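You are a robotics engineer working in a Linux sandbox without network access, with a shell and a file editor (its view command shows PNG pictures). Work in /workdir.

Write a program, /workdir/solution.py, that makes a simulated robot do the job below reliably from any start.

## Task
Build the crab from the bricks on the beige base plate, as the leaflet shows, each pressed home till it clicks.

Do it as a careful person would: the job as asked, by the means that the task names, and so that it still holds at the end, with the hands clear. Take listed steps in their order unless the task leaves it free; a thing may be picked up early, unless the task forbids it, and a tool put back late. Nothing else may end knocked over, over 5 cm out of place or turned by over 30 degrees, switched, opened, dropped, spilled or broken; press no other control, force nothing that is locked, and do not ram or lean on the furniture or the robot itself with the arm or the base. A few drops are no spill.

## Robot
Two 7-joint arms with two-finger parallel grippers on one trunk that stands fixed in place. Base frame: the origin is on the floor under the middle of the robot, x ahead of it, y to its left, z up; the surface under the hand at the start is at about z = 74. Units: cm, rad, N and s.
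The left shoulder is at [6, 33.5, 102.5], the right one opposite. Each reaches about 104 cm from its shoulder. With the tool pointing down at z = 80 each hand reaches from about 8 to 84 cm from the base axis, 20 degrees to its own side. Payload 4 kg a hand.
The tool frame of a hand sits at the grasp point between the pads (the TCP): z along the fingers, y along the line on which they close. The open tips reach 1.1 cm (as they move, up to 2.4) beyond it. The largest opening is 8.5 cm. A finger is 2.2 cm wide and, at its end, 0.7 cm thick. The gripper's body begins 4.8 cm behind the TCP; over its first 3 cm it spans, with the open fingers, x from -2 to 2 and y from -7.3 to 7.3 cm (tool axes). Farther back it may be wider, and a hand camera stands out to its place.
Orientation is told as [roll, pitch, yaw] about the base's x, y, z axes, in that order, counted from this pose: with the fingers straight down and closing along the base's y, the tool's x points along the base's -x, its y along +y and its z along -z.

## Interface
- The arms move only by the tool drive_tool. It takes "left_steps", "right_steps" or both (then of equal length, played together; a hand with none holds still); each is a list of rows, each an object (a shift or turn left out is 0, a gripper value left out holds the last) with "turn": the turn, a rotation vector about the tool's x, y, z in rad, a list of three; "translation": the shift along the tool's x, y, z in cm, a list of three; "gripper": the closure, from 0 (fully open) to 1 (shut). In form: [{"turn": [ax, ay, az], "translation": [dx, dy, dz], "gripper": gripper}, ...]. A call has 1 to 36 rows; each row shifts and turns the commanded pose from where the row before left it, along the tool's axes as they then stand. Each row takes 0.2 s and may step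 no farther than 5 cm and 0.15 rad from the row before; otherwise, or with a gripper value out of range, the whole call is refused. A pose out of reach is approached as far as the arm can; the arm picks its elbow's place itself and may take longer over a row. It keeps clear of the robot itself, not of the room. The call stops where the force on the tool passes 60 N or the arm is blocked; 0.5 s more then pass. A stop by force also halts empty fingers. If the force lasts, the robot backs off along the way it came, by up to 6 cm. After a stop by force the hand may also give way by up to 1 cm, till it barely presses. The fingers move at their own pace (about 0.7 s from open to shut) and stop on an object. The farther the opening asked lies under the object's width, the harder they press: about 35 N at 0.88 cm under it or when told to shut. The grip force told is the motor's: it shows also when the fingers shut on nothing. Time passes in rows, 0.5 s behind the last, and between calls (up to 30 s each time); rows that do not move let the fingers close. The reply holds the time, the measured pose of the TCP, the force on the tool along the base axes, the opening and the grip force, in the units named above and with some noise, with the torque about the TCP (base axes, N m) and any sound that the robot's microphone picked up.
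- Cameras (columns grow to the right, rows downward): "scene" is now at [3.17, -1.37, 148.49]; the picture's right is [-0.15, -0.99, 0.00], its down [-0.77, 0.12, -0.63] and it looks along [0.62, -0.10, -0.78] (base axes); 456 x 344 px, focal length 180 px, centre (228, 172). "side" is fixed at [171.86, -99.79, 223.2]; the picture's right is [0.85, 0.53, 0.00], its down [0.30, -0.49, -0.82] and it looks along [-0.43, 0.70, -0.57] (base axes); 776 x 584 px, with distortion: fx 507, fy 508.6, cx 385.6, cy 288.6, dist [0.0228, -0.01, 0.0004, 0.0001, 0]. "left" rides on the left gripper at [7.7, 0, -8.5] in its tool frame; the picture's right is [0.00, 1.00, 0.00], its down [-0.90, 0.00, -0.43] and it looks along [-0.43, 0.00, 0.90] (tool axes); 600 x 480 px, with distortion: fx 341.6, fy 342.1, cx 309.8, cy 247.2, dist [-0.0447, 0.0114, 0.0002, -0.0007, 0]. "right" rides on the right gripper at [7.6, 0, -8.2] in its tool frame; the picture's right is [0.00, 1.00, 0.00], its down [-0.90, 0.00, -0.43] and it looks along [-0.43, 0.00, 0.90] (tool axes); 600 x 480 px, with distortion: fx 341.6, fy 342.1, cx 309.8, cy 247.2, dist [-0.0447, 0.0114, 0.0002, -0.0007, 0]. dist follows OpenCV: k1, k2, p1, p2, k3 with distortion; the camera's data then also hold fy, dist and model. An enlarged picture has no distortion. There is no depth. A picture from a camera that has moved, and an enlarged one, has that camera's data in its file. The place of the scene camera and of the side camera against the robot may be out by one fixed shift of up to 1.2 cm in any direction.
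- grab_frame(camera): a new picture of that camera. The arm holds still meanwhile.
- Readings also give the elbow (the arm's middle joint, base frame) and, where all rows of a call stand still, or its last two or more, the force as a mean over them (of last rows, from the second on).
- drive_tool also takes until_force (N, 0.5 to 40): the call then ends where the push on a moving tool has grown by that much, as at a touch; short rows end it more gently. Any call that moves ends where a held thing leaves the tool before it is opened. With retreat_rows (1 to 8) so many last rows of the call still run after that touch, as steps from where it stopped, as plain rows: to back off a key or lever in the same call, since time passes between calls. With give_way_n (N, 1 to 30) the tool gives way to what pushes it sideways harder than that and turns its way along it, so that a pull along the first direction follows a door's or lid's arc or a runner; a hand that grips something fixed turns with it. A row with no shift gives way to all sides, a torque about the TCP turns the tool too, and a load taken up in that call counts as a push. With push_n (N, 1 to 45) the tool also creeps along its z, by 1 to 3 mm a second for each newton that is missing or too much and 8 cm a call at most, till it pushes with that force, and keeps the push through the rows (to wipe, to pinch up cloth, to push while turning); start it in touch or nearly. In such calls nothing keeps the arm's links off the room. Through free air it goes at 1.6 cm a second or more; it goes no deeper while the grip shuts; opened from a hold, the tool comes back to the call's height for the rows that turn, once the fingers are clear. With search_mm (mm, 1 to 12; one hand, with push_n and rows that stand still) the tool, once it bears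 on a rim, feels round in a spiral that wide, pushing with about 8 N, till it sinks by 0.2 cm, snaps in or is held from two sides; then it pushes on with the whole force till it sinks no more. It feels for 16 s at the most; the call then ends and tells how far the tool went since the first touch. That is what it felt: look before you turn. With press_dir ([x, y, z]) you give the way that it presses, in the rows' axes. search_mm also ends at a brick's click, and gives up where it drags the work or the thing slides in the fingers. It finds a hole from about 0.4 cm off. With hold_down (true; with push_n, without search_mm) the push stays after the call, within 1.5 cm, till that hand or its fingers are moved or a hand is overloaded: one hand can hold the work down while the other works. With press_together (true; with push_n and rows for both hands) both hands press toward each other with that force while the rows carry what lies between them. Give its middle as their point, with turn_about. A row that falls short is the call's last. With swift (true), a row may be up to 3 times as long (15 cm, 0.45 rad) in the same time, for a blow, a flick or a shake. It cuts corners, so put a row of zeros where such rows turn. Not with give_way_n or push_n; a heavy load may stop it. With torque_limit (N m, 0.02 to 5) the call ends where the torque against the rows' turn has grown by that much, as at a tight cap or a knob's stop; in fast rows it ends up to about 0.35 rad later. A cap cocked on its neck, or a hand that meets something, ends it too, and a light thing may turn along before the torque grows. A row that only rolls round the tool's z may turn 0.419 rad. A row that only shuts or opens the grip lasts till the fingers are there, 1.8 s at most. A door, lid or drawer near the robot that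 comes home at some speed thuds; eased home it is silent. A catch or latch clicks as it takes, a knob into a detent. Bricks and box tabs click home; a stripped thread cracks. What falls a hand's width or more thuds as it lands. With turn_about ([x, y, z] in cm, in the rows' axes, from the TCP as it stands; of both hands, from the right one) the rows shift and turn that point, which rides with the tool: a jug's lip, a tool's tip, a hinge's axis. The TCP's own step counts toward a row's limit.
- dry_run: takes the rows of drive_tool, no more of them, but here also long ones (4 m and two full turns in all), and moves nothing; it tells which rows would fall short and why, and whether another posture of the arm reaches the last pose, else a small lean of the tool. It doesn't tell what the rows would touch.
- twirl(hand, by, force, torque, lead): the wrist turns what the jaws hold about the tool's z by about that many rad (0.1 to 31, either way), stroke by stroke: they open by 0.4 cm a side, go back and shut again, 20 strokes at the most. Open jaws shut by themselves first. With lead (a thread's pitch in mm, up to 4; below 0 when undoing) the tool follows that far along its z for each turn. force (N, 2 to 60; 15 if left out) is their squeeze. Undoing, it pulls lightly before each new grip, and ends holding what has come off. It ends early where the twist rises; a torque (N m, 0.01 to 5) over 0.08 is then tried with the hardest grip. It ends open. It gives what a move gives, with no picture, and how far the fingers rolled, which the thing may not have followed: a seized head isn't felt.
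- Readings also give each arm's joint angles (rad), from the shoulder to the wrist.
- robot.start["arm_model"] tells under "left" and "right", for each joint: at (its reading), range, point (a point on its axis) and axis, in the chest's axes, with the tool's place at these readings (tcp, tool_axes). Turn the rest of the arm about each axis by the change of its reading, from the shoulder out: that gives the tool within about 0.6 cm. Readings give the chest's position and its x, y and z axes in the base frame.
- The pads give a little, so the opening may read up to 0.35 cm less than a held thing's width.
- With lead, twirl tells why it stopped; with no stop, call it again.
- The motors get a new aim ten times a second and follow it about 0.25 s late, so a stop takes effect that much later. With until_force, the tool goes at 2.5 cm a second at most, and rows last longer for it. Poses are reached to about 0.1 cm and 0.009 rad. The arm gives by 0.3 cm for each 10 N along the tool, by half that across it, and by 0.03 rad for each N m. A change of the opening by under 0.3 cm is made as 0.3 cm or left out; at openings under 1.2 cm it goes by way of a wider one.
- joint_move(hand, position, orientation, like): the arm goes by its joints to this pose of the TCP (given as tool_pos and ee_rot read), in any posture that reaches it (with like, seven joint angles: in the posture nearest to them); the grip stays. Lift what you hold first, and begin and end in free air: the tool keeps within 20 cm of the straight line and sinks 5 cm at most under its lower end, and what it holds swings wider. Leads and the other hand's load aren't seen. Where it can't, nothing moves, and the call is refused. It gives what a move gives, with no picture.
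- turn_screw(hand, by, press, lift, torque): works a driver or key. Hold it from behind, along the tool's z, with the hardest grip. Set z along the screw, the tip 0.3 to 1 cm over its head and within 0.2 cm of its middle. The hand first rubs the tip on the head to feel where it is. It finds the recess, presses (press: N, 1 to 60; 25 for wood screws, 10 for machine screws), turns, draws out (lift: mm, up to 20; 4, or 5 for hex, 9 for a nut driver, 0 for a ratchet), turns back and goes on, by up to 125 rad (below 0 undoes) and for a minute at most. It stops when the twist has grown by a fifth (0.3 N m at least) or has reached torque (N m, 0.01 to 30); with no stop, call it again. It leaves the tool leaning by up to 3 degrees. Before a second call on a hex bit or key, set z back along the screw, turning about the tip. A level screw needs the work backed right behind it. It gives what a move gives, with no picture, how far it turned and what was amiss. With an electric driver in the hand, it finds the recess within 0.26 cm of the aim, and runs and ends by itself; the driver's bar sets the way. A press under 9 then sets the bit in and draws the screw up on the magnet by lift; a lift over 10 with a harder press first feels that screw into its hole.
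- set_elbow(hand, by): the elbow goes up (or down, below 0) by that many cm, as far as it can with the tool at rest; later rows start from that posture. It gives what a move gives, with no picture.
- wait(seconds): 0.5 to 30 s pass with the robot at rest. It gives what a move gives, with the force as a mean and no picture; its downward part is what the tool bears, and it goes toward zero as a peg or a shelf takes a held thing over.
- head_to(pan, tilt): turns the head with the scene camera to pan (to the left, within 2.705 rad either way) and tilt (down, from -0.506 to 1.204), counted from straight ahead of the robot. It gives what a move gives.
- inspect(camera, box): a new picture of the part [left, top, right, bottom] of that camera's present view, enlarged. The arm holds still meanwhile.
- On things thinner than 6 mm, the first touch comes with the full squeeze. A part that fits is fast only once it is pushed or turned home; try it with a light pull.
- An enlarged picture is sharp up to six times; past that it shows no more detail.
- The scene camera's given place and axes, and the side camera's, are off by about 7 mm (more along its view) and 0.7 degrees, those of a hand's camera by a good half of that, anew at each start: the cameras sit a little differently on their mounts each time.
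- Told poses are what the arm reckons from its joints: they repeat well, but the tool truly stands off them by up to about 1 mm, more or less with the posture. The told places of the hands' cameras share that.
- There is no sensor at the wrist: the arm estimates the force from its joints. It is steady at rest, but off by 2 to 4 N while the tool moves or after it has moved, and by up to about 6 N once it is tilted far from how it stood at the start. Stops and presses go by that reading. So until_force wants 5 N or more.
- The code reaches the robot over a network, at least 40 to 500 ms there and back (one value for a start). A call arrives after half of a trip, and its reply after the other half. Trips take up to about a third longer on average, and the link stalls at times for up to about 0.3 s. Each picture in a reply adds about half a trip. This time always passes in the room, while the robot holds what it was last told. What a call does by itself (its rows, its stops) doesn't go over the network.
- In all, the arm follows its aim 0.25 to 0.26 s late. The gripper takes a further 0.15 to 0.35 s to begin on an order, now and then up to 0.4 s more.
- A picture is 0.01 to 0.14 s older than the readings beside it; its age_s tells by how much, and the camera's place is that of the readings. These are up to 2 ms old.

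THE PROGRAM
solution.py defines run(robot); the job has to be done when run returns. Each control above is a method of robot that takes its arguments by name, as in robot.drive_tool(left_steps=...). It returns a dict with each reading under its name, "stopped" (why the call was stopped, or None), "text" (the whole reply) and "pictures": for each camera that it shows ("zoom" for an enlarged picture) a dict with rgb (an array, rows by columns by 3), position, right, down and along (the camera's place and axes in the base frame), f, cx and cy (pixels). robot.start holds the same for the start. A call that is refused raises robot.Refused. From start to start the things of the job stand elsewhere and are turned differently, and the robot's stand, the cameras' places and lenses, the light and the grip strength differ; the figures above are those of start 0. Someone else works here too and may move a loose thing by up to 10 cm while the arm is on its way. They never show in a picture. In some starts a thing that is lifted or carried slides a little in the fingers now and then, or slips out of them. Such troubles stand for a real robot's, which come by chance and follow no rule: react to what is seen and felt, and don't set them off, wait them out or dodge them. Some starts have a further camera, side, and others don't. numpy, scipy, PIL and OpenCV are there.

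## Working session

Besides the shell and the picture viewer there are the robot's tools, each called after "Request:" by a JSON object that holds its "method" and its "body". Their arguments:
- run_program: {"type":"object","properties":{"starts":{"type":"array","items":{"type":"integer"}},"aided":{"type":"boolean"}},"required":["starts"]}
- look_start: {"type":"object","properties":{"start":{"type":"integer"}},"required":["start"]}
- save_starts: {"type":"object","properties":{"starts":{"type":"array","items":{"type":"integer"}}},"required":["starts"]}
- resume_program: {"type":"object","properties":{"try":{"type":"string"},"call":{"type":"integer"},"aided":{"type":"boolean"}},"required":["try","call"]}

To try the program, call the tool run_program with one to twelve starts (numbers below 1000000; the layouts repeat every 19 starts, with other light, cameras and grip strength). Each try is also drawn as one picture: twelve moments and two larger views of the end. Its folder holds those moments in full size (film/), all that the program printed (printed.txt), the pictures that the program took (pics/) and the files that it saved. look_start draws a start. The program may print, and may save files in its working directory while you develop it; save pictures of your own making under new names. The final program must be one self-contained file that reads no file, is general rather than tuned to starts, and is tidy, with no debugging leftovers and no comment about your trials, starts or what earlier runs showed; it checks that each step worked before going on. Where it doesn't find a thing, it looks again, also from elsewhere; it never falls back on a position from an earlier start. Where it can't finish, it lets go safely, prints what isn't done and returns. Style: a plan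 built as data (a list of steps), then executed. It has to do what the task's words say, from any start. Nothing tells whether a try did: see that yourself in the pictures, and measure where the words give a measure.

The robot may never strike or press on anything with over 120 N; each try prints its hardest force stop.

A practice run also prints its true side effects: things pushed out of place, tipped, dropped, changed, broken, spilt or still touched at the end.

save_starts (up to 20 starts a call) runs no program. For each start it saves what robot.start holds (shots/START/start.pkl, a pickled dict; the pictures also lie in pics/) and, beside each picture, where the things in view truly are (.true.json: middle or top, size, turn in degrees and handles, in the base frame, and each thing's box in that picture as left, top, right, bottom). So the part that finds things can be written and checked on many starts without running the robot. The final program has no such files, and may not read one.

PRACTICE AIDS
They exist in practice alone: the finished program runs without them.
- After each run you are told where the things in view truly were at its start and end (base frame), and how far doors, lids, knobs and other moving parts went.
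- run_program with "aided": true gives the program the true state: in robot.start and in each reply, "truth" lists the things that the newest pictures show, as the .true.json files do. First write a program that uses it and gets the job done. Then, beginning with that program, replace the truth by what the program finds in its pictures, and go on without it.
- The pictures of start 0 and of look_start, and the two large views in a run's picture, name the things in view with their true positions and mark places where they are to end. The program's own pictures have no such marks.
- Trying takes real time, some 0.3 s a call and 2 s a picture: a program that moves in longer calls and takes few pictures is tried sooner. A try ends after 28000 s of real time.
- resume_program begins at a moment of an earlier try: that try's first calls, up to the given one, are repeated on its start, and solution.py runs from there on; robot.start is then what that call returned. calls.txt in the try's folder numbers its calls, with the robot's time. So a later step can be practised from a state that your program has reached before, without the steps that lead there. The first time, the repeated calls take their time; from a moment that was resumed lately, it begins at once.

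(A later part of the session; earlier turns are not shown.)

```bash
cd /workdir; cat src/6_job.py | sed -n 1,360p
```

```text
# ------------------------------------------------------------------ the job

ATTEMPTS = 12         # at one step, before the job is given up
# How a brick feels for its studs: how far to each side, in how many lines, how much turned, and where it stops.
SWEEPS = [(0.28, 7, 0, 0), (0.38, 9, 0.012, 0), (0.38, 9, -0.012, 0.7)]
# From where a hand surveys the table: ahead, to its own side, height, lean, and how far the place may vary.
STANDS = [(54, 34, 32, 0.0, 0.3), (56, 20, 24, 0.0, 1), (72, 28, 24, 0.2, -1), (70, 8, 24, 0.3, 1)]


class Setback(Exception):
    """Something went otherwise than planned; the step starts again from a fresh look."""


class Stuck(Exception):
    """The job cannot be finished."""


class Job:
    def __init__(self, robot):
        self.hands = [Hand(robot, 'right'), Hand(robot, 'left')]
        self.builder, self.scene = self.hands[0], Scene()
        self.hand_over = None
        self.holder = self.held = None      # the hand with a brick, and that brick in the tool's axes
        self.held_width = 0.0               # the opening at which it was gripped
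        self.strays = []                    # bricks that do not stand on the table, each where it was last known
        self.setbacks = 0                   # so far in the present step
        self.random = np.random.default_rng(0)

    def choose(self, options):
        """Of (cost, choice) pairs the cheapest; after setbacks other good ones get their chance too."""
        doubt = 0.15 * min(max(self.setbacks - 1, 0), 4)
        return min(options, key=lambda option: option[0] + doubt * self.random.normal(), default=(np.inf, None))

    # -------------------------------------------------- getting about

    def travel(self, hand, goal, width=None):
        """Takes a hand to the goal, over everything on the way, with the other hand out of it."""
        for other in self.hands:
            if other is not hand:
                self.park(other)
        self.pass_over(hand, goal, width)

    def pass_over(self, hand, goal, width=None):
        start = hand.aim
        path = self.carrying_path(goal) if hand is self.holder else self.empty_path(hand, goal)
        arrived = hand.move(*path, goal, width=width, pace=4.5, rest=1)
        self.check_hold(came_from=start)
        if not arrived or not hand.stands_at(goal):
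            raise Setback('the %s hand did not get where it was sent' % hand.name)

    def ceiling(self, hand, A, B):
        """The height that the fingers and their load keep above between two tool poses."""
        margin = 7.5 + 8 * max(np.linalg.norm(T[:2, 2]) for T in (A, B))
        return max(self.scene.top_along(A, B, margin), hand.table + 2) + 1

    def empty_path(self, hand, goal):
        """Open fingers leave and come along their own axis, unless they lie nearly level."""
        height = self.ceiling(hand, hand.aim, goal) + 2.3
        return [at_height(T, height) if T[2, 2] > -0.7 else backed(T, (T[2, 3] - height) / T[2, 2])
                for T in (hand.aim, goal) if T[2, 3] < height - 0.05]

    def carrying_path(self, goal):
        """A brick is carried no higher than it must be, so that it would not fall far."""
        hand = self.holder
        poses = [hand.aim, *hand.line(hand.aim, goal, 4.0)]
        corners = apply(self.held.pose, self.held.kind.shape.corners)
        below = 0.1 - min((corners @ T[2, :3]).min() for T in poses)
        needs = [self.ceiling(hand, A, B) + below for A, B in zip(poses[:1] + poses, poses[1:] + poses[-1:])]
        heights = np.minimum(np.maximum.accumulate(needs), np.maximum.accumulate(needs[::-1])[::-1])
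        return [at_height(T, height) for T, height in zip(poses, heights)]

    def check_hold(self, came_from=None):
        """Notes a brick that has left the fingers; it lies some way back, as the hand takes time to stop."""
        hand = self.holder
        if hand and hand.width < self.held_width - 0.3:
            hand.move(0)
            self.held_width = hand.width
        if hand and hand.width < 1.0:
            back = np.zeros(3) if came_from is None else (came_from - hand.tool)[:3, 3]
            back *= 6 / max(np.linalg.norm(back), 12)
            self.strays.append(Thing(self.held.kind, shifted(hand.tool @ self.held.pose, back)))
            self.holder = self.held = None
            raise Setback('the %s slipped out of the fingers' % self.strays[-1].kind.name)

    def park(self, hand):
        if not hand.parked:
            winding = np.clip(hand.winding(hand.aim), 0.3, 5.4)
            self.pass_over(hand, hand.facing_out(50, 36 * hand.side, hand.table + 20, winding=winding))
            hand.parked = True

    def look(self, hand):
        view = hand.look()
        held = [Thing(self.held.kind, view.tool @ self.held.pose)] if hand is self.holder else []
        return view, self.scene.update(view, hand.table, held)

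    def look_from(self, hand, T):
        """Looks from a tool pose, drawn toward the shoulder if it is out of reach."""
        T = shifted(T, hand.outward(T[:3, 3]) * min(hand.slack(T) - 1, 0))
        self.travel(hand, T, width=None if hand is self.holder else MAX_WIDTH)
        return self.look(hand)

    def look_round(self, hand, place, height, offset):
        """Views of a place from three sides."""
        windings = sorted((0.5, 2.6, 4.7), reverse=bool(hand.winding(hand.aim) > 2.6))
        poses = [hand.facing_out(*place[:2], hand.table + height, winding=winding) for winding in windings]
        return [self.look_from(hand, shifted(T, -offset * T[:3, 0]))[0] for T in poses]

    def survey(self, stands=STANDS):
        """Each hand looks over its half of the table; after a setback, from other places."""
        shift = self.random.uniform(-8, 8) if self.setbacks else 0
        return [self.look_from(hand, hand.facing_out(x, (y + sway * shift) * hand.side, hand.table + z, lean))[0]
                for hand in sorted(self.hands, key=lambda hand: hand.parked) for x, y, z, lean, sway in stands]

    # -------------------------------------------------- getting ready

    def get_ready(self):
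        self.survey(STANDS if self.setbacks else STANDS[1:2])
        if self.scene.work is None:
            raise Setback('the base plate is not to be seen')
        self.builder = min(self.hands, key=lambda hand: np.linalg.norm(hand.shoulder - self.scene.work[:3, 3]))
        for hand in sorted(self.hands, key=lambda hand: hand.parked):
            if not hand.calibrated:
                self.tune(hand)
        self.scene.bricks = []
        self.survey()

    def tune(self, hand):
        """Feels the table's height, and finds how the hand's camera sits from views all round one place."""
        own = [brick.pose[:3, 3] for brick in self.scene.bricks if brick.pose[1, 3] * hand.side > 0]
        by_bricks = own and hand is not self.builder and self.setbacks < 2
        place = np.median(own, axis=0) if by_bricks else self.scene.work[:3, 3]
        place = place - hand.outward(place) * max(np.linalg.norm((place - hand.shoulder)[:2]) - 63, 0)
        room = self.scene.free_room(self.scene.things())
        spots = map_spots(room >= min(3.5, room.max()))
        spot = spots[np.linalg.norm(spots - (place - 5 * hand.outward(place))[:2], axis=1).argmin()]
        self.travel(hand, hand.facing_out(*spot, TABLE_HEIGHT + 5.5), width=1.0)
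        if not hand.feel(hand.tool, 5) or abs(hand.tool[2, 3] - tip_length(hand.width) - TABLE_HEIGHT) > 0.8:
            raise Setback('the table was not to be felt')
        hand.table = hand.tool[2, 3] - tip_length(hand.width)
        views = self.look_round(hand, place, 16 + 5 * (self.setbacks % 2), 4)
        for _ in range(2):
            correction = calibrate(views, [self.scene.update(view, hand.table) for view in views], hand.table)
            if correction is None:
                raise Setback('the %s camera showed too little to steer by' % hand.name)
            for view in views:
                view.correct(correction)
        hand.correction, hand.calibrated = correction, True

    # -------------------------------------------------- the plate

    def look_at_work(self):
        """Finds the work anew, from higher up and all over the table if need be."""
        hand, last = self.builder, self.scene.work
        for height, winding in ((14, np.clip(hand.winding(hand.aim), 0.3, 5.4)), (22, 0.4)):
            T = hand.facing_out(*last[:2, 3], hand.table + height, winding=winding)
            if any(thing.kind is PLATE for thing in self.look_from(hand, shifted(T, -3 * T[:3, 0]))[1]):
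                return
            self.scene.work_lost = True
        self.survey()
        if self.scene.work_lost:
            raise Setback('the base plate is not to be seen')

    def plate_slack(self, work):
        """How much reach the builder has to spare for the steps to come, with the work at this pose."""
        tools = [work @ seat_of(step) @ hold_pose(step.kind, 0)[0] for step in PLAN if step not in self.scene.built]
        return min(self.builder.slack(backed(tool, 5)) for tool in tools)

    def lay_out(self):
        """Brings the plate well within the builder's reach and settles on a place for handing bricks over."""
        for _ in range(4):
            work, goal = self.scene.work, self.plate_goal()
            sweep = [Thing(PLATE, shifted(work, t * (goal - work)[:3, 3])) for t in np.linspace(0, 1, 5)]
            self.hand_over = self.hand_over_place(sweep[-1])
            if apart(goal, work) < 1:
                return
            while in_way := [brick for brick in self.scene.bricks
                             if min(gap(footprint(brick) + 0.5 * UP, plate) for plate in sweep) < 0.8]:
                self.set_aside(in_way[0], sweep)
            self.drag_plate(goal)
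        if self.plate_slack(self.scene.work) < 0:
            raise Setback('the base plate is out of reach')

    def plate_goal(self):
        work, room = self.scene.work, self.scene.free_room([])
        if self.plate_slack(work) > 1.5 and look_up(room, footprint(Thing(PLATE, work), -1)).min() > 0:
            return work
        options = []
        for shift in itertools.product(np.arange(-20.0, 13), np.arange(-12.0, 13), [0]):
            plate = Thing(PLATE, shifted(work, shift))
            if look_up(room, apply(plate.pose, PLATE.shape.corners)).min() > 1:
                nearness = [max(0, 3 - gap(footprint(brick) + 0.5 * UP, plate))
                            for brick in self.scene.bricks if apart(brick.pose, plate.pose) < 20]
                strain = max(0, 4 - self.plate_slack(plate.pose))
                options.append((np.linalg.norm(shift) + sum(nearness) + 8 * strain, plate.pose))
        return self.choose(options)[1] if options else work

    def hand_over_place(self, plate):
        """A stretch of table beside the plate that both hands reach, as a thing to keep free."""
        room = self.scene.free_room([plate])
        spots = map_spots(room > 0)
        farthest = np.max([np.linalg.norm(spots - hand.shoulder[:2], axis=1) for hand in self.hands], axis=0)
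        merit = np.minimum(look_up(room, spots), 6) - np.maximum(farthest - 66, 0) - 0.01 * farthest
        return Thing(HAND_OVER, flat(*spots[merit.argmax()], self.builder.table, 0))

    def drag_plate(self, goal):
        """Draws the work along the table with the fingertips pressed on it; set apart, they keep it from turning."""
        hand, options = self.builder, []
        self.look_at_work()
        way = (goal - self.scene.work)[:3, 3] * (1, 1, 0)
        places = [(self.scene.work @ pose((x * PITCH, y * PITCH, 0)), PLATE, width)
                  for x in (-2, 0, 2) for y in range(-3, 4) for width in (3 * PITCH - 0.7, 0)]
        places += [(T, kind, 0) for kind, T in self.scene.work_things()[1:] if not kind.hold]
        for (T, kind, width), spin in itertools.product(places, np.arange(4) * np.pi / 2):
            grip = leaned(hand, Grip(T @ upright(0, 0, kind.shape.size[2] + tip_length(width), spin), T, width))
            if grip and hand.reaches(shifted(grip.tool, way)):
                room = self.scene.clearance(apply(shifted(grip.tool, 0.8 * UP), hand_points(width)), hand.table)
                lean, skew = abs(grip.tool[2, :2])
                cost = 0.3 * apart(T, self.scene.work) + 0.05 * hand.winding(grip.tool) + 5 * lean + 20 * skew
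                if room > 0.3:
                    options.append((cost - 0.5 * width, grip))
        if not options:
            raise Stuck('the work offers no place to draw it by')
        tool, _, width = self.choose(options)[1]
        self.travel(hand, shifted(tool, 1.2 * UP), width=width)
        if hand.feel(tool, 1):
            hand.move(shifted(hand.aim, way), pace=0.5, push_n=9)
        hand.move(shifted(hand.aim, 3 * UP), rest=1)
        hand.aim = hand.tool
        self.look_at_work()

    # -------------------------------------------------- fetching bricks

    def room_for(self, hand, grip, brick=None):
        return self.scene.clearance(apply(grip.tool, hand_points(grip.width + FINGER_PLAY)), hand.table, brick)

    def building_grip(self, step, brick):
        """An upright grip with which the builder can take the brick straight to its seat, or None."""
        hand, options = self.builder, []
        for spin, T in itertools.product((0, np.pi), likenesses(brick)):
            hold, width = hold_pose(step.kind, spin)
            grip, seated = Grip(T @ hold, T, width), self.scene.work @ seat_of(step) @ hold
            if hand.reaches(seated) and hand.reaches(backed(grip.tool, LOOK_BACK)):
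                room = self.room_for(hand, grip, brick)
                if room > 0.1:
                    off_plate = apart(seated @ hand.mount, self.scene.work)
                    turning = abs(hand.winding(seated) - hand.winding(grip.tool))
                    options.append((0.2 * off_plate + 0.2 * turning - 3 * min(room, 0.8), grip))
        return self.choose(options)[1]

    def fetching_grip(self, bricks):
        """The hand, the brick and the grip with which one of these bricks is lifted most safely."""
        options = []
        for hand, brick in itertools.product(self.hands, bricks):
            kind, (x, y, _) = brick.kind, brick.kind.shape.size
            slides = (0, -0.3) if kind.hold else (0, -0.3, 0.3)
            holds = [(spin, slide * x) for spin in (0, np.pi) for slide in slides]
            if not kind.hold and y < x < 3.3:
                holds += [(np.pi / 2, 0), (-np.pi / 2, 0)]
            poses = likenesses(brick) if kind.period < np.pi else [brick.pose]
            for T, (spin, slide) in itertools.product(poses, holds):
                hold, width = hold_pose(kind, spin, slide=slide)
                grip = leaned(hand, Grip(T @ hold, T, width))
                if grip:
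                    room, (lean, skew) = self.room_for(hand, grip, brick), abs(grip.tool[2, :2])
                    turning = abs(hand.winding(grip.tool) - hand.winding(hand.aim))
                    effort = width + turning + 4 * (hand is not self.builder)
                    askew = 6 * skew + 20 * max(skew - 0.15, 0) + 2 * lean + 0.5 * abs(slide)
                    options.append((askew + 0.05 * effort - 4 * min(room, 0.6) + 10 * (room < 0), (hand, brick, grip)))
        if not options:
            raise Stuck('the %s lies out of reach' % bricks[0].kind.name)
        return self.choose(options)[1]

    def look_closely(self, hand, brick, grip):
        """Looks at a brick from over its grip; returns the grip fitted to where the brick truly lies."""
        self.travel(hand, backed(grip.tool, LOOK_BACK), width=min(grip.width + FINGER_PLAY + 1, MAX_WIDTH))
        view, seen = self.look(hand)
        if all(apart(thing.pose, brick.pose) > 1.5 for thing in seen):
            # Glare may hide a brick's colour, but not its edges.
            spins = brick.kind is not BLACK_ROUND
            result = fit([view], alone(brick.kind), brick.pose, level(1, 0.1, 0.005, 0.3 * spins), 0.6, 0.15 * spins)
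            if min(result.outline, result.support) > 0.55:
                seen = [Thing(brick.kind, result.pose)]
        for found in seen:
            if found.kind is brick.kind and apart(found.pose, brick.pose) < 1.5:
                T = nearest_likeness(found, grip.brick)
                T = at_height(T, np.clip(T[2, 3], hand.table - 0.1, hand.table + 0.1))
                if abs(wrap(yaw_of(T) - yaw_of(grip.brick))) < 0.2:
                    return Grip(T @ np.linalg.inv(grip.brick) @ grip.tool, T, grip.width)
        self.scene.forget(brick.pose, seen)
        if suitability(view, [brick])[0] > 0.3 and all(apart(thing.pose, brick.pose) > 3 for thing in seen):
            self.strays.append(brick)
        raise Setback('the %s is not where it was seen' % brick.kind.name)

    def pick(self, hand, brick, grip):
        grip = self.look_closely(hand, brick, grip)
        self.grasp(hand, brick.kind, grip)
        self.scene.forget(grip.brick)

    def shift_grip_to_studs(self):
        """Lets go of a brick's sides, which has left it centred, and sets the fingertips on it beside the studs."""
        hand, kind, brick = self.holder, self.held.kind, self.holder.tool @ self.held.pose
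        opening = STUD_SPAN + 0.42
        grip = Grip(at_height(hand.tool, brick[2, 3] + BRICK_H + tip_length(opening)), brick, STUD_SPAN)
        self.holder = self.held = None
        self.scene.bricks.append(Thing(kind, brick))
        hand.move(hand.width + 0.7, shifted(hand.aim_for(grip.tool), 1.1 * UP), opening, pace=1.5)
        hand.feel(grip.tool, 0.7)
        sunk = (grip.tool - hand.tool)[2, 3]
        if not -0.27 < sunk < 0.4:
            hand.move(backed(hand.aim, 3))
            raise Setback('the fingertips missed the top of the %s' % kind.name)
        if sunk > 0.16:     # over the rounded rim
            hand.move(shifted(hand.aim, sunk * UP), rest=1)
        self.close_on(hand, kind, grip)
        self.scene.forget(brick)

    def grasp(self, hand, kind, grip):
        """Lowers the open fingers to either side of a brick, or of its studs, and shuts them."""
        opening = min(grip.width + FINGER_PLAY, MAX_WIDTH)
        nearest = apply(np.linalg.inv(grip.tool) @ grip.brick, kind.shape.outer)[:, 2].min()
        over = 0.8 + tip_length(opening) - nearest
        hand.move(backed(grip.tool, over), width=opening, rest=2)
        for _ in range(3):
            aim = hand.aim_for(grip.tool)
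            if not hand.move(backed(aim, over - 0.2), aim, pace=0.5, until_force=8):
                hand.move(backed(hand.aim, 4))
                raise Setback('the fingers met something beside the %s' % kind.name)
            if grip.width != STUD_SPAN or abs((grip.tool - hand.tool)[2, 3]) < 0.05:
                break
        self.close_on(hand, kind, grip)

    def close_on(self, hand, kind, grip):
        hand.move(0)
        if not -0.45 < hand.width - grip.width < 0.5:
            hand.move(max(grip.width, hand.width) + FINGER_PLAY, backed(hand.aim, 4))
            raise Setback('the fingers missed the %s' % kind.name)
        # The pads centre the brick between them and square it up, unless they caught it askew.
        held = np.linalg.inv(hand.tool) @ grip.brick
        across = max((*held[:3, :3].T, *-held[:3, :3].T), key=lambda axis: axis[1])
        squaring = np.cross(across, (0, 1, 0)) * (1 if hand.width < grip.width + 0.1 else 0.5)
        middle = apply(held, kind.shape.size * UP / 2) * (1, 0, 1)
        held = pose(middle, turn(squaring) @ held[:3, :3]) @ pose(-kind.shape.size * UP / 2)
        self.holder, self.held, self.held_width = hand, Thing(kind, held), hand.width

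    def find_spot(self, hand, held, width, avoid=(), step=None):
        """The tool pose for putting a held brick down in the clear; with a step, where the builder can take it."""
        room, edge = self.scene.free_room([*self.scene.things(), *avoid]), self.scene.free_room([])
        work_left, rest = resting(held)
        fingers = [apply(T, hand_points(w + FINGER_PLAY)) for T, w in ((rest, width), hold_pose(held.kind, 0))]
        needed = np.vstack([footprint(*alone(held.kind))] + [points[points[:, 2] < 2.4] for points in fingers])
        if tilt_of(rest @ held.pose) > 0.1:
            needed = np.vstack([needed, 1.5 * held.kind.shape.radius * np.vstack([np.eye(3)[:2], -np.eye(3)[:2]])])
        spots = map_spots(room > 1.5)[::3]
        users = (hand, self.builder) if step else (hand,)
        farthest = np.max([np.linalg.norm(spots - user.shoulder[:2], axis=1) for user in users], axis=0)
        detour = np.linalg.norm(spots - (self.scene.work if step else hand.aim)[:2, 3], axis=1)
        ease = 0.15 * np.minimum(look_up(edge, spots), 12) - 0.025 * detour - 0.2 * np.maximum(farthest - 65, 0)
        options = []
        for yaw in np.arange(12) * np.pi / 6:
```

```bash
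cd /workdir; cat src/6_job.py | sed -n 360,700p
```

```text
        for yaw in np.arange(12) * np.pi / 6:
            margin = look_up(room, spots[:, None] + apply(flat(0, 0, 0, yaw), needed)[:, :2]).min(axis=1, initial=9)
            merit, found = np.minimum(margin, 2.5) + ease - 99 * (margin < 0.7) - 99 * (farthest > 70), 0
            for i in np.argsort(-merit)[:np.clip((merit > -50).sum(), 0, 150)]:
                T = flat(*spots[i], hand.table, yaw)
                grip = Grip(T @ rest, T @ rest @ held.pose, width)
                if hand.reaches(grip.tool) and hand.reaches(backed(grip.tool, 6)) and self.room_for(hand, grip) > 0.3 \
                        and (step is None or self.building_grip(step, Thing(held.kind, T))):
                    turning = abs(hand.winding(grip.tool) - hand.winding(hand.aim))
                    # A brick that could not be turned over as it lay is put down at some other heading.
                    options.append((0.1 * turning - merit[i] + 3 * self.random.random() * (work_left > 5), grip.tool))
                    break
        return self.choose(options)[1]

    def put_down(self, avoid=(), step=None):
        hand = self.holder
        for wishes in ((avoid, step), (avoid,), ()):
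            tool = self.find_spot(hand, self.held, hand.width, *wishes)
            if tool is not None:
                break
        else:
            raise Stuck('there is no room to put a brick down')
        self.travel(hand, shifted(tool, 3.1 * UP))
        hand.feel(tool, 0.6)
        self.check_hold()
        if hand.tool[2, 3] > tool[2, 3] + 1.5:
            self.look_from(hand, hand.facing_out(*tool[:2, 3], hand.table + 14))
            raise Setback('something lies where the %s was to go' % self.held.kind.name)
        self.let_go()

    def let_go(self):
        hand, brick = self.holder, Thing(self.held.kind, self.holder.tool @ self.held.pose)
        self.holder = self.held = None
        if tilt_of(brick.pose) < 0.1:
            self.scene.bricks.append(Thing(brick.kind, flat(*brick.pose[:2, 3], hand.table, yaw_of(brick.pose))))
        else:
            self.strays.append(brick)
        hand.move(hand.width + FINGER_PLAY, backed(hand.aim, 3 + 4 * np.linalg.norm(hand.aim[:2, 2])), pace=1.5)

    def set_aside(self, brick, avoid=()):
        self.pick(*self.fetching_grip([brick]))
        self.put_down([*avoid, self.hand_over])

    def take(self, step):
        """Ends with the step's brick in the builder's hand, by way of the table where it lies awkwardly."""
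        for _ in range(5):
            if not self.scene.bricks_of(step.kind):
                self.search_for(step.kind, 1)
            bricks = sorted(self.scene.bricks_of(step.kind), key=lambda brick: apart(brick.pose, self.hand_over.pose))
            for brick in bricks:
                if grip := self.building_grip(step, brick):
                    return self.pick(self.builder, brick, grip)
            hand, brick, grip = self.fetching_grip(bricks)
            others = [other for other in self.scene.bricks if other is not brick]
            held = Thing(brick.kind, np.linalg.inv(grip.tool) @ grip.brick)
            fingers = apply(grip.tool, hand_points(grip.width + FINGER_PLAY))
            if others and min(gap(fingers, other) for other in others) < 0:
                self.set_aside(min(others, key=lambda other: gap(fingers, other)), [brick])
            elif others and self.find_spot(hand, held, grip.width, step=step) is None:
                self.set_aside(min(others, key=lambda other: apart(other.pose, self.hand_over.pose)))
            else:
                self.pick(hand, brick, grip)
                self.put_down(step=step)
        raise Setback('the %s is not yet within reach' % step.kind.name)

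    # -------------------------------------------------- bricks that got away

    def search_for(self, kind, count):
        """Looks the table over for bricks; if too few stand there, an odd patch of their colour is taken for one."""
        views = self.survey()
        if len(self.scene.bricks_of(kind)) < count:
            place = self.scene.odd_place(views, kind.colour, self.builder.table)
            if place is not None:
                self.strays.append(Thing(kind, pose(place)))
            raise Setback('one %s is missing' % kind.name)

    def recover(self, step):
        """Finds a stray brick and, unless it stands on the table, sets it down there more nearly upright.

        The step's own brick on its seat is only gripped, as the plate might come up with it.
        """
        kind, last = self.strays[-1]
        hand = min(self.hands, key=lambda hand: np.linalg.norm(hand.shoulder - last[:3, 3]))
        before = self.scene.bricks
        views = self.look_round(hand, last[:3, 3], 15, 0)
        known = [brick for brick in self.scene.bricks if any(apart(brick.pose, old.pose) < 1 for old in before)]
        brick = find_stray(views, kind, last[:3, 3], self.scene.work_things() + known, hand.table)
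        if brick is None:
            self.strays.pop()
            self.scene.searched.append(last[:3, 3])
            return self.search_for(kind, sum(step.kind is kind for step in PLAN if step not in self.scene.built))
        body = apply(brick.pose, kind.shape.skin(self.random, 200)[0])
        self.scene.bricks = [other for other in self.scene.bricks if gap(body, other) > -0.3]
        if tilt_of(brick.pose) < 0.08 and brick.pose[2, 3] < hand.table + 0.4:
            self.strays.pop()
            return self.scene.bricks.append(Thing(kind, flat(*brick.pose[:2, 3], hand.table, yaw_of(brick.pose))))
        self.strays[-1] = brick
        in_place = self.grip_in_place(step, brick)
        hand, grip = (self.builder, in_place) if in_place else self.righting_grip(brick)
        self.travel(hand, backed(grip.tool, LOOK_BACK), width=min(grip.width + FINGER_PLAY + 1, MAX_WIDTH))
        leeway = (0.3, 0.3, 0.3, 0.02, 0.02, 0.02)
        result = fit([hand.look()], alone(kind), grip.brick, leeway, 0.4, 0.03, self.scene.things())
        if result.outline > 0.45:
            grip = Grip(shifted(grip.tool, (result.pose - grip.brick)[:3, 3]), result.pose, grip.width)
        self.grasp(hand, kind, grip)
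        self.strays.pop()
        if in_place:
            self.sight_held(hand.look(), known=False)
        else:
            self.put_down()

    def grip_in_place(self, step, brick):
        """The builder's grip for seating a brick that already lies on the step's seat, or None."""
        seat = self.scene.work @ seat_of(step)
        if brick.kind is not step.kind or len(self.strays) > 1 or not lies_on(brick, seat):
            return None
        T = flat(*brick.pose[:3, 3], yaw_of(nearest_likeness(brick, seat)))
        holds = [stud_hold_pose(spin) if step.by_studs else hold_pose(step.kind, spin) for spin in (0, np.pi)]
        return self.choose([(apart(T @ hold @ self.builder.mount, self.scene.work), Grip(T @ hold, T, width))
                            for hold, width in holds if self.builder.reaches(T @ hold)])[1]

    def righting_grip(self, brick):
        options = []
        for (cost, plain), hand in itertools.product(righting_grips(brick), self.hands):
            grip = leaned(hand, plain)
            if grip:
                room = self.room_for(hand, grip)
                change = np.linalg.norm(step_between(plain.tool, grip.tool) * (1, 1, 1, 3, 3, 3))
                options.append((cost + change - 4 * min(room, 0.4) + 8 * (room < 0), (hand, grip)))
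        if not options:
            raise Stuck('the %s lies where it cannot be gripped' % brick.kind.name)
        return self.choose(options)[1]

    # -------------------------------------------------- building

    def sight_held(self, view, known):
        """Measures how the brick sits in the fingers, where it may have slid since it was last seen."""
        kind, expected, work = self.held.kind, view.tool @ self.held.pose, self.scene.work_things()
        x, y, z = view.tool[:3, :3].T
        ways = np.array([np.r_[x, 0, 0, 0], np.r_[z, 0, 0, 0], np.r_[0, 0, 0, y]])
        spins = kind is not BLACK_ROUND
        leeway = np.array([0.08, 0.1, 0.06, 0.003, 0.008, 0.004 * spins]) * (0.3 if known else 1)
        result = fit([view], alone(kind), expected, leeway, 0 if known else 0.2, blockers=work)
        leeway = (0.2, 0.15, 0.4, 0.005, 0.08, 0.005 * spins)
        slid = max((fit([view], alone(kind), shifted(expected, aside * y), leeway, 0.8, 0.15, work, ways)
                    for aside in ([0] if known else [0, -0.14, 0.14])), key=lambda trial: trial.evidence)
        if slid.evidence > result.evidence + 0.15 * abs(result.evidence) + 5:
            result = slid
        held = np.linalg.inv(view.tool) @ result.pose
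        if result.outline > 0.45:
            self.held = Thing(kind, held)
        if result.outline <= 0.45 or tilt_of(FINGERS_DOWN @ held) > 0.1:
            raise Setback('the %s has slid in the fingers' % kind.name)
        return Thing(kind, result.pose)

    def sight(self, step, known=True):
        """Measures the held brick and the work in one picture; returns the tool pose that seats the brick."""
        hand, last, parts = self.builder, self.scene.work, self.scene.parts()
        view = hand.look()
        brick = self.sight_held(view, known)
        if known:
            result = fit([view], parts, last, level(0.3, 0.1, 0.004, 0.02), 0.5, 0.025, [brick])
            work = result.pose if result.outline > 0.5 else None
        else:
            work = find_work(view, parts, hand.table, last, [brick])
        if work is None or apart(work, last) > 1.2:
            raise Setback('the base plate is not where it was seen')
        self.scene.work = work
        return work @ seat_of(step) @ np.linalg.inv(self.held.pose)

    def lower_to_seat(self, step):
        """Brings the held brick close over its studs, a little clear of its neighbours."""
        hand = self.builder
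        seat = self.scene.work @ seat_of(step)
        rise = (self.scene.top_along(seat, seat, 7) + 1.2 - seat[2, 3]) * UP
        self.travel(hand, shifted(seat @ np.linalg.inv(self.held.pose), rise))
        aside = 0.25 * self.scene.work[:3, :3] @ open_side(step, self.scene.built)
        aim = hand.aim_for(shifted(self.sight(step, known=False), aside))
        hand.move(shifted(aim, rise - 0.3 * UP), shifted(aim, (STUD_H + 0.6) * UP), pace=0.5, until_force=8)
        self.check_hold()

    def touch_down(self, step):
        """Sets the held brick on its studs; returns the tool pose that seats it."""
        hand = self.builder
        tool = self.sight(step)
        hand.feel(tool, 0.2)
        self.check_hold()
        if hand.tool[2, 3] > tool[2, 3] + STUD_H + 0.3:
            raise Setback('the %s met something over its seat' % step.kind.name)
        return tool

    def find_studs(self, step, tool):
        """Slides the brick lightly to and fro on the stud tops; True once it has sunk in or the plate follows it."""
        hand, touch = self.builder, self.builder.tool[2, 3]
        away = open_side(step, self.scene.built)
        away = self.scene.work[:3, :3] @ (away if away.any() else (1, 0, 0))
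        for reach, count, twist, stop_aside in SWEEPS:
            centre = hand.loaded(at_height(tool, touch), 0.35, sag=0.15)
            path = [nudged(centre, np.r_[aside * away + along * (-1) ** i * np.cross(away, UP), 0, 0, twist])
                    for i, aside in enumerate(np.linspace(reach, -reach, count))
                    for along in (-reach / 3, reach / 3, reach)]
            if not hand.clicked:
                hand.move(centre, *path, shifted(centre, stop_aside * away), rest=1)
            self.check_hold()
            if hand.clicked:
                return True
            sunk = hand.tool[2, 3] < max(touch - 0.06, tool[2, 3] + STUD_H - 0.035)
            with contextlib.suppress(Setback):
                tool = self.sight(step)
            if sunk and apart(tool, hand.tool) < 0.18:
                return True
        return apart(tool, hand.tool) < 0.25

    def seat(self, step):
        hand = self.builder
        for attempt in range(3):
            hand.clicked = False
            if attempt or not lies_on(Thing(step.kind, hand.tool @ self.held.pose), self.scene.work @ seat_of(step)):
                self.lower_to_seat(step)
            if self.find_studs(step, self.touch_down(step)):
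                return
        raise Setback('the %s did not find its studs' % step.kind.name)

    def stand_back(self, step):
        """Lets go of a brick on its seat, rises and looks; returns how far it stands off, in the seat's axes."""
        hand, parts = self.builder, [*self.scene.parts(), Thing(step.kind, seat_of(step))]
        start = hand.aim
        hand.move(*([hand.width + 0.9] if hand is self.holder else []), shifted(start, 2.5 * UP), pace=1.5)
        self.holder = self.held = None
        hand.move(shifted(start, 5 * UP), width=max(hand.width, 6), rest=3)
        view = hand.look()
        work = find_work(view, parts, hand.table, self.scene.work)
        if work is not None:
            self.scene.work = work
        seat = self.scene.work @ seat_of(step)
        leeway = level(0.3, 0.3, 0.05, 0.05 * (step.kind is not BLACK_ROUND))
        result = fit([view], alone(step.kind), seat, leeway, 0.3, 0.03, self.scene.work_things())
        offset = step_between(np.eye(4), np.linalg.inv(seat) @ result.pose)
        return offset if result.outline > 0.4 else np.full(6, np.inf)

    def press(self, step, place):
        """Presses on a place of the brick with the shut fingertips."""
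        hand = self.builder
        seat = self.scene.work @ seat_of(step)
        spin = np.pi * (abs(wrap(yaw_of(hand.aim @ FINGERS_DOWN) - yaw_of(seat))) > np.pi / 2)
        tool = seat @ upright(*(place + tip_length(0) * UP), spin)
        hand.move(0, shifted(tool, 1.3 * UP), rest=1)
        hand.feel(tool, 0.4)
        hand.push(54)

    def press_home(self, step):
        """Pushes the brick in as far as the grip allows, then with the fingertips till it clicks."""
        hand = self.builder
        hand.push(8 if step.by_studs else 30, travel=0.4)
        offset = self.stand_back(step)
        for place in press_places(step.kind) * 2:
            if hand.clicked or np.linalg.norm(offset[:2]) > 0.25:
                break
            self.press(step, place)
            offset = self.stand_back(step)
        lies_home = np.linalg.norm(offset * (1, 1, 1, 3, 3, 3)) < 0.13
        if not (lies_home or hand.clicked and self.shows_built(step, offset)):
            self.strays.append(Thing(step.kind, self.scene.work @ seat_of(step)))
            raise Setback('the %s did not go home' % step.kind.name)

    def shows_built(self, step, offset):
        """Whether a brick that has clicked is on its own seat, with a second look where the first leaves doubt."""
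        if np.linalg.norm(offset[:3]) < 0.4:
            return True
        self.look_at_work()
        seat, leeway = self.scene.work @ seat_of(step), level(0.1, 0.1, 0.01, 0.01)
        result = fit([self.builder.look()], alone(step.kind), seat, leeway, blockers=self.scene.work_things())
        return result.outline > 0.4

    def put_in_order(self, step):
        """Mends what an earlier setback has left: a brick in the hand, a shifted plate, stray bricks."""
        if not self.setbacks:
            self.scene.searched = []
        elif self.holder or not self.strays:
            self.look_at_work()
        if self.holder:
            self.put_down(step=step if self.held.kind is step.kind else None)
        for _ in range(5):
            if self.strays:
                self.recover(step)
        if self.strays:
            raise Setback('the %s is not yet upright' % self.strays[-1].kind.name)

    def build(self, step):
        self.put_in_order(step)
        if not self.holder:
            self.lay_out()
            self.take(step)
            if step.by_studs:
                self.shift_grip_to_studs()
        self.seat(step)
        self.press_home(step)
        self.scene.built.append(step)

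    # -------------------------------------------------- the whole job

    def persist(self, action, *arguments):
        """Does something, starting over after each setback."""
        for self.setbacks in range(ATTEMPTS):
            try:
                return action(*arguments)
            except Setback as setback:
                print('trying again, as', setback)
        raise Stuck('the same step failed %d times' % ATTEMPTS)

    def carry_out(self, plan):
        self.persist(self.get_ready)
        for step in plan:
            self.persist(self.build, step)
        self.persist(self.look_at_work)

    def wind_up(self):
        """Puts down what is held and takes both hands clear."""
        if self.holder:
            self.put_down()
        for hand in self.hands:
            self.park(hand)


def run(robot):
    job = Job(robot)
    for stage in (lambda: job.carry_out(PLAN), lambda: job.persist(job.wind_up)):
        try:
            stage()
        except (Stuck, robot.Refused) as reason:
            print('giving up, as', reason)
    for step in PLAN:
        if step not in job.scene.built:
            print('not done: the %s of step %d' % (step.kind.name, step.number))
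```

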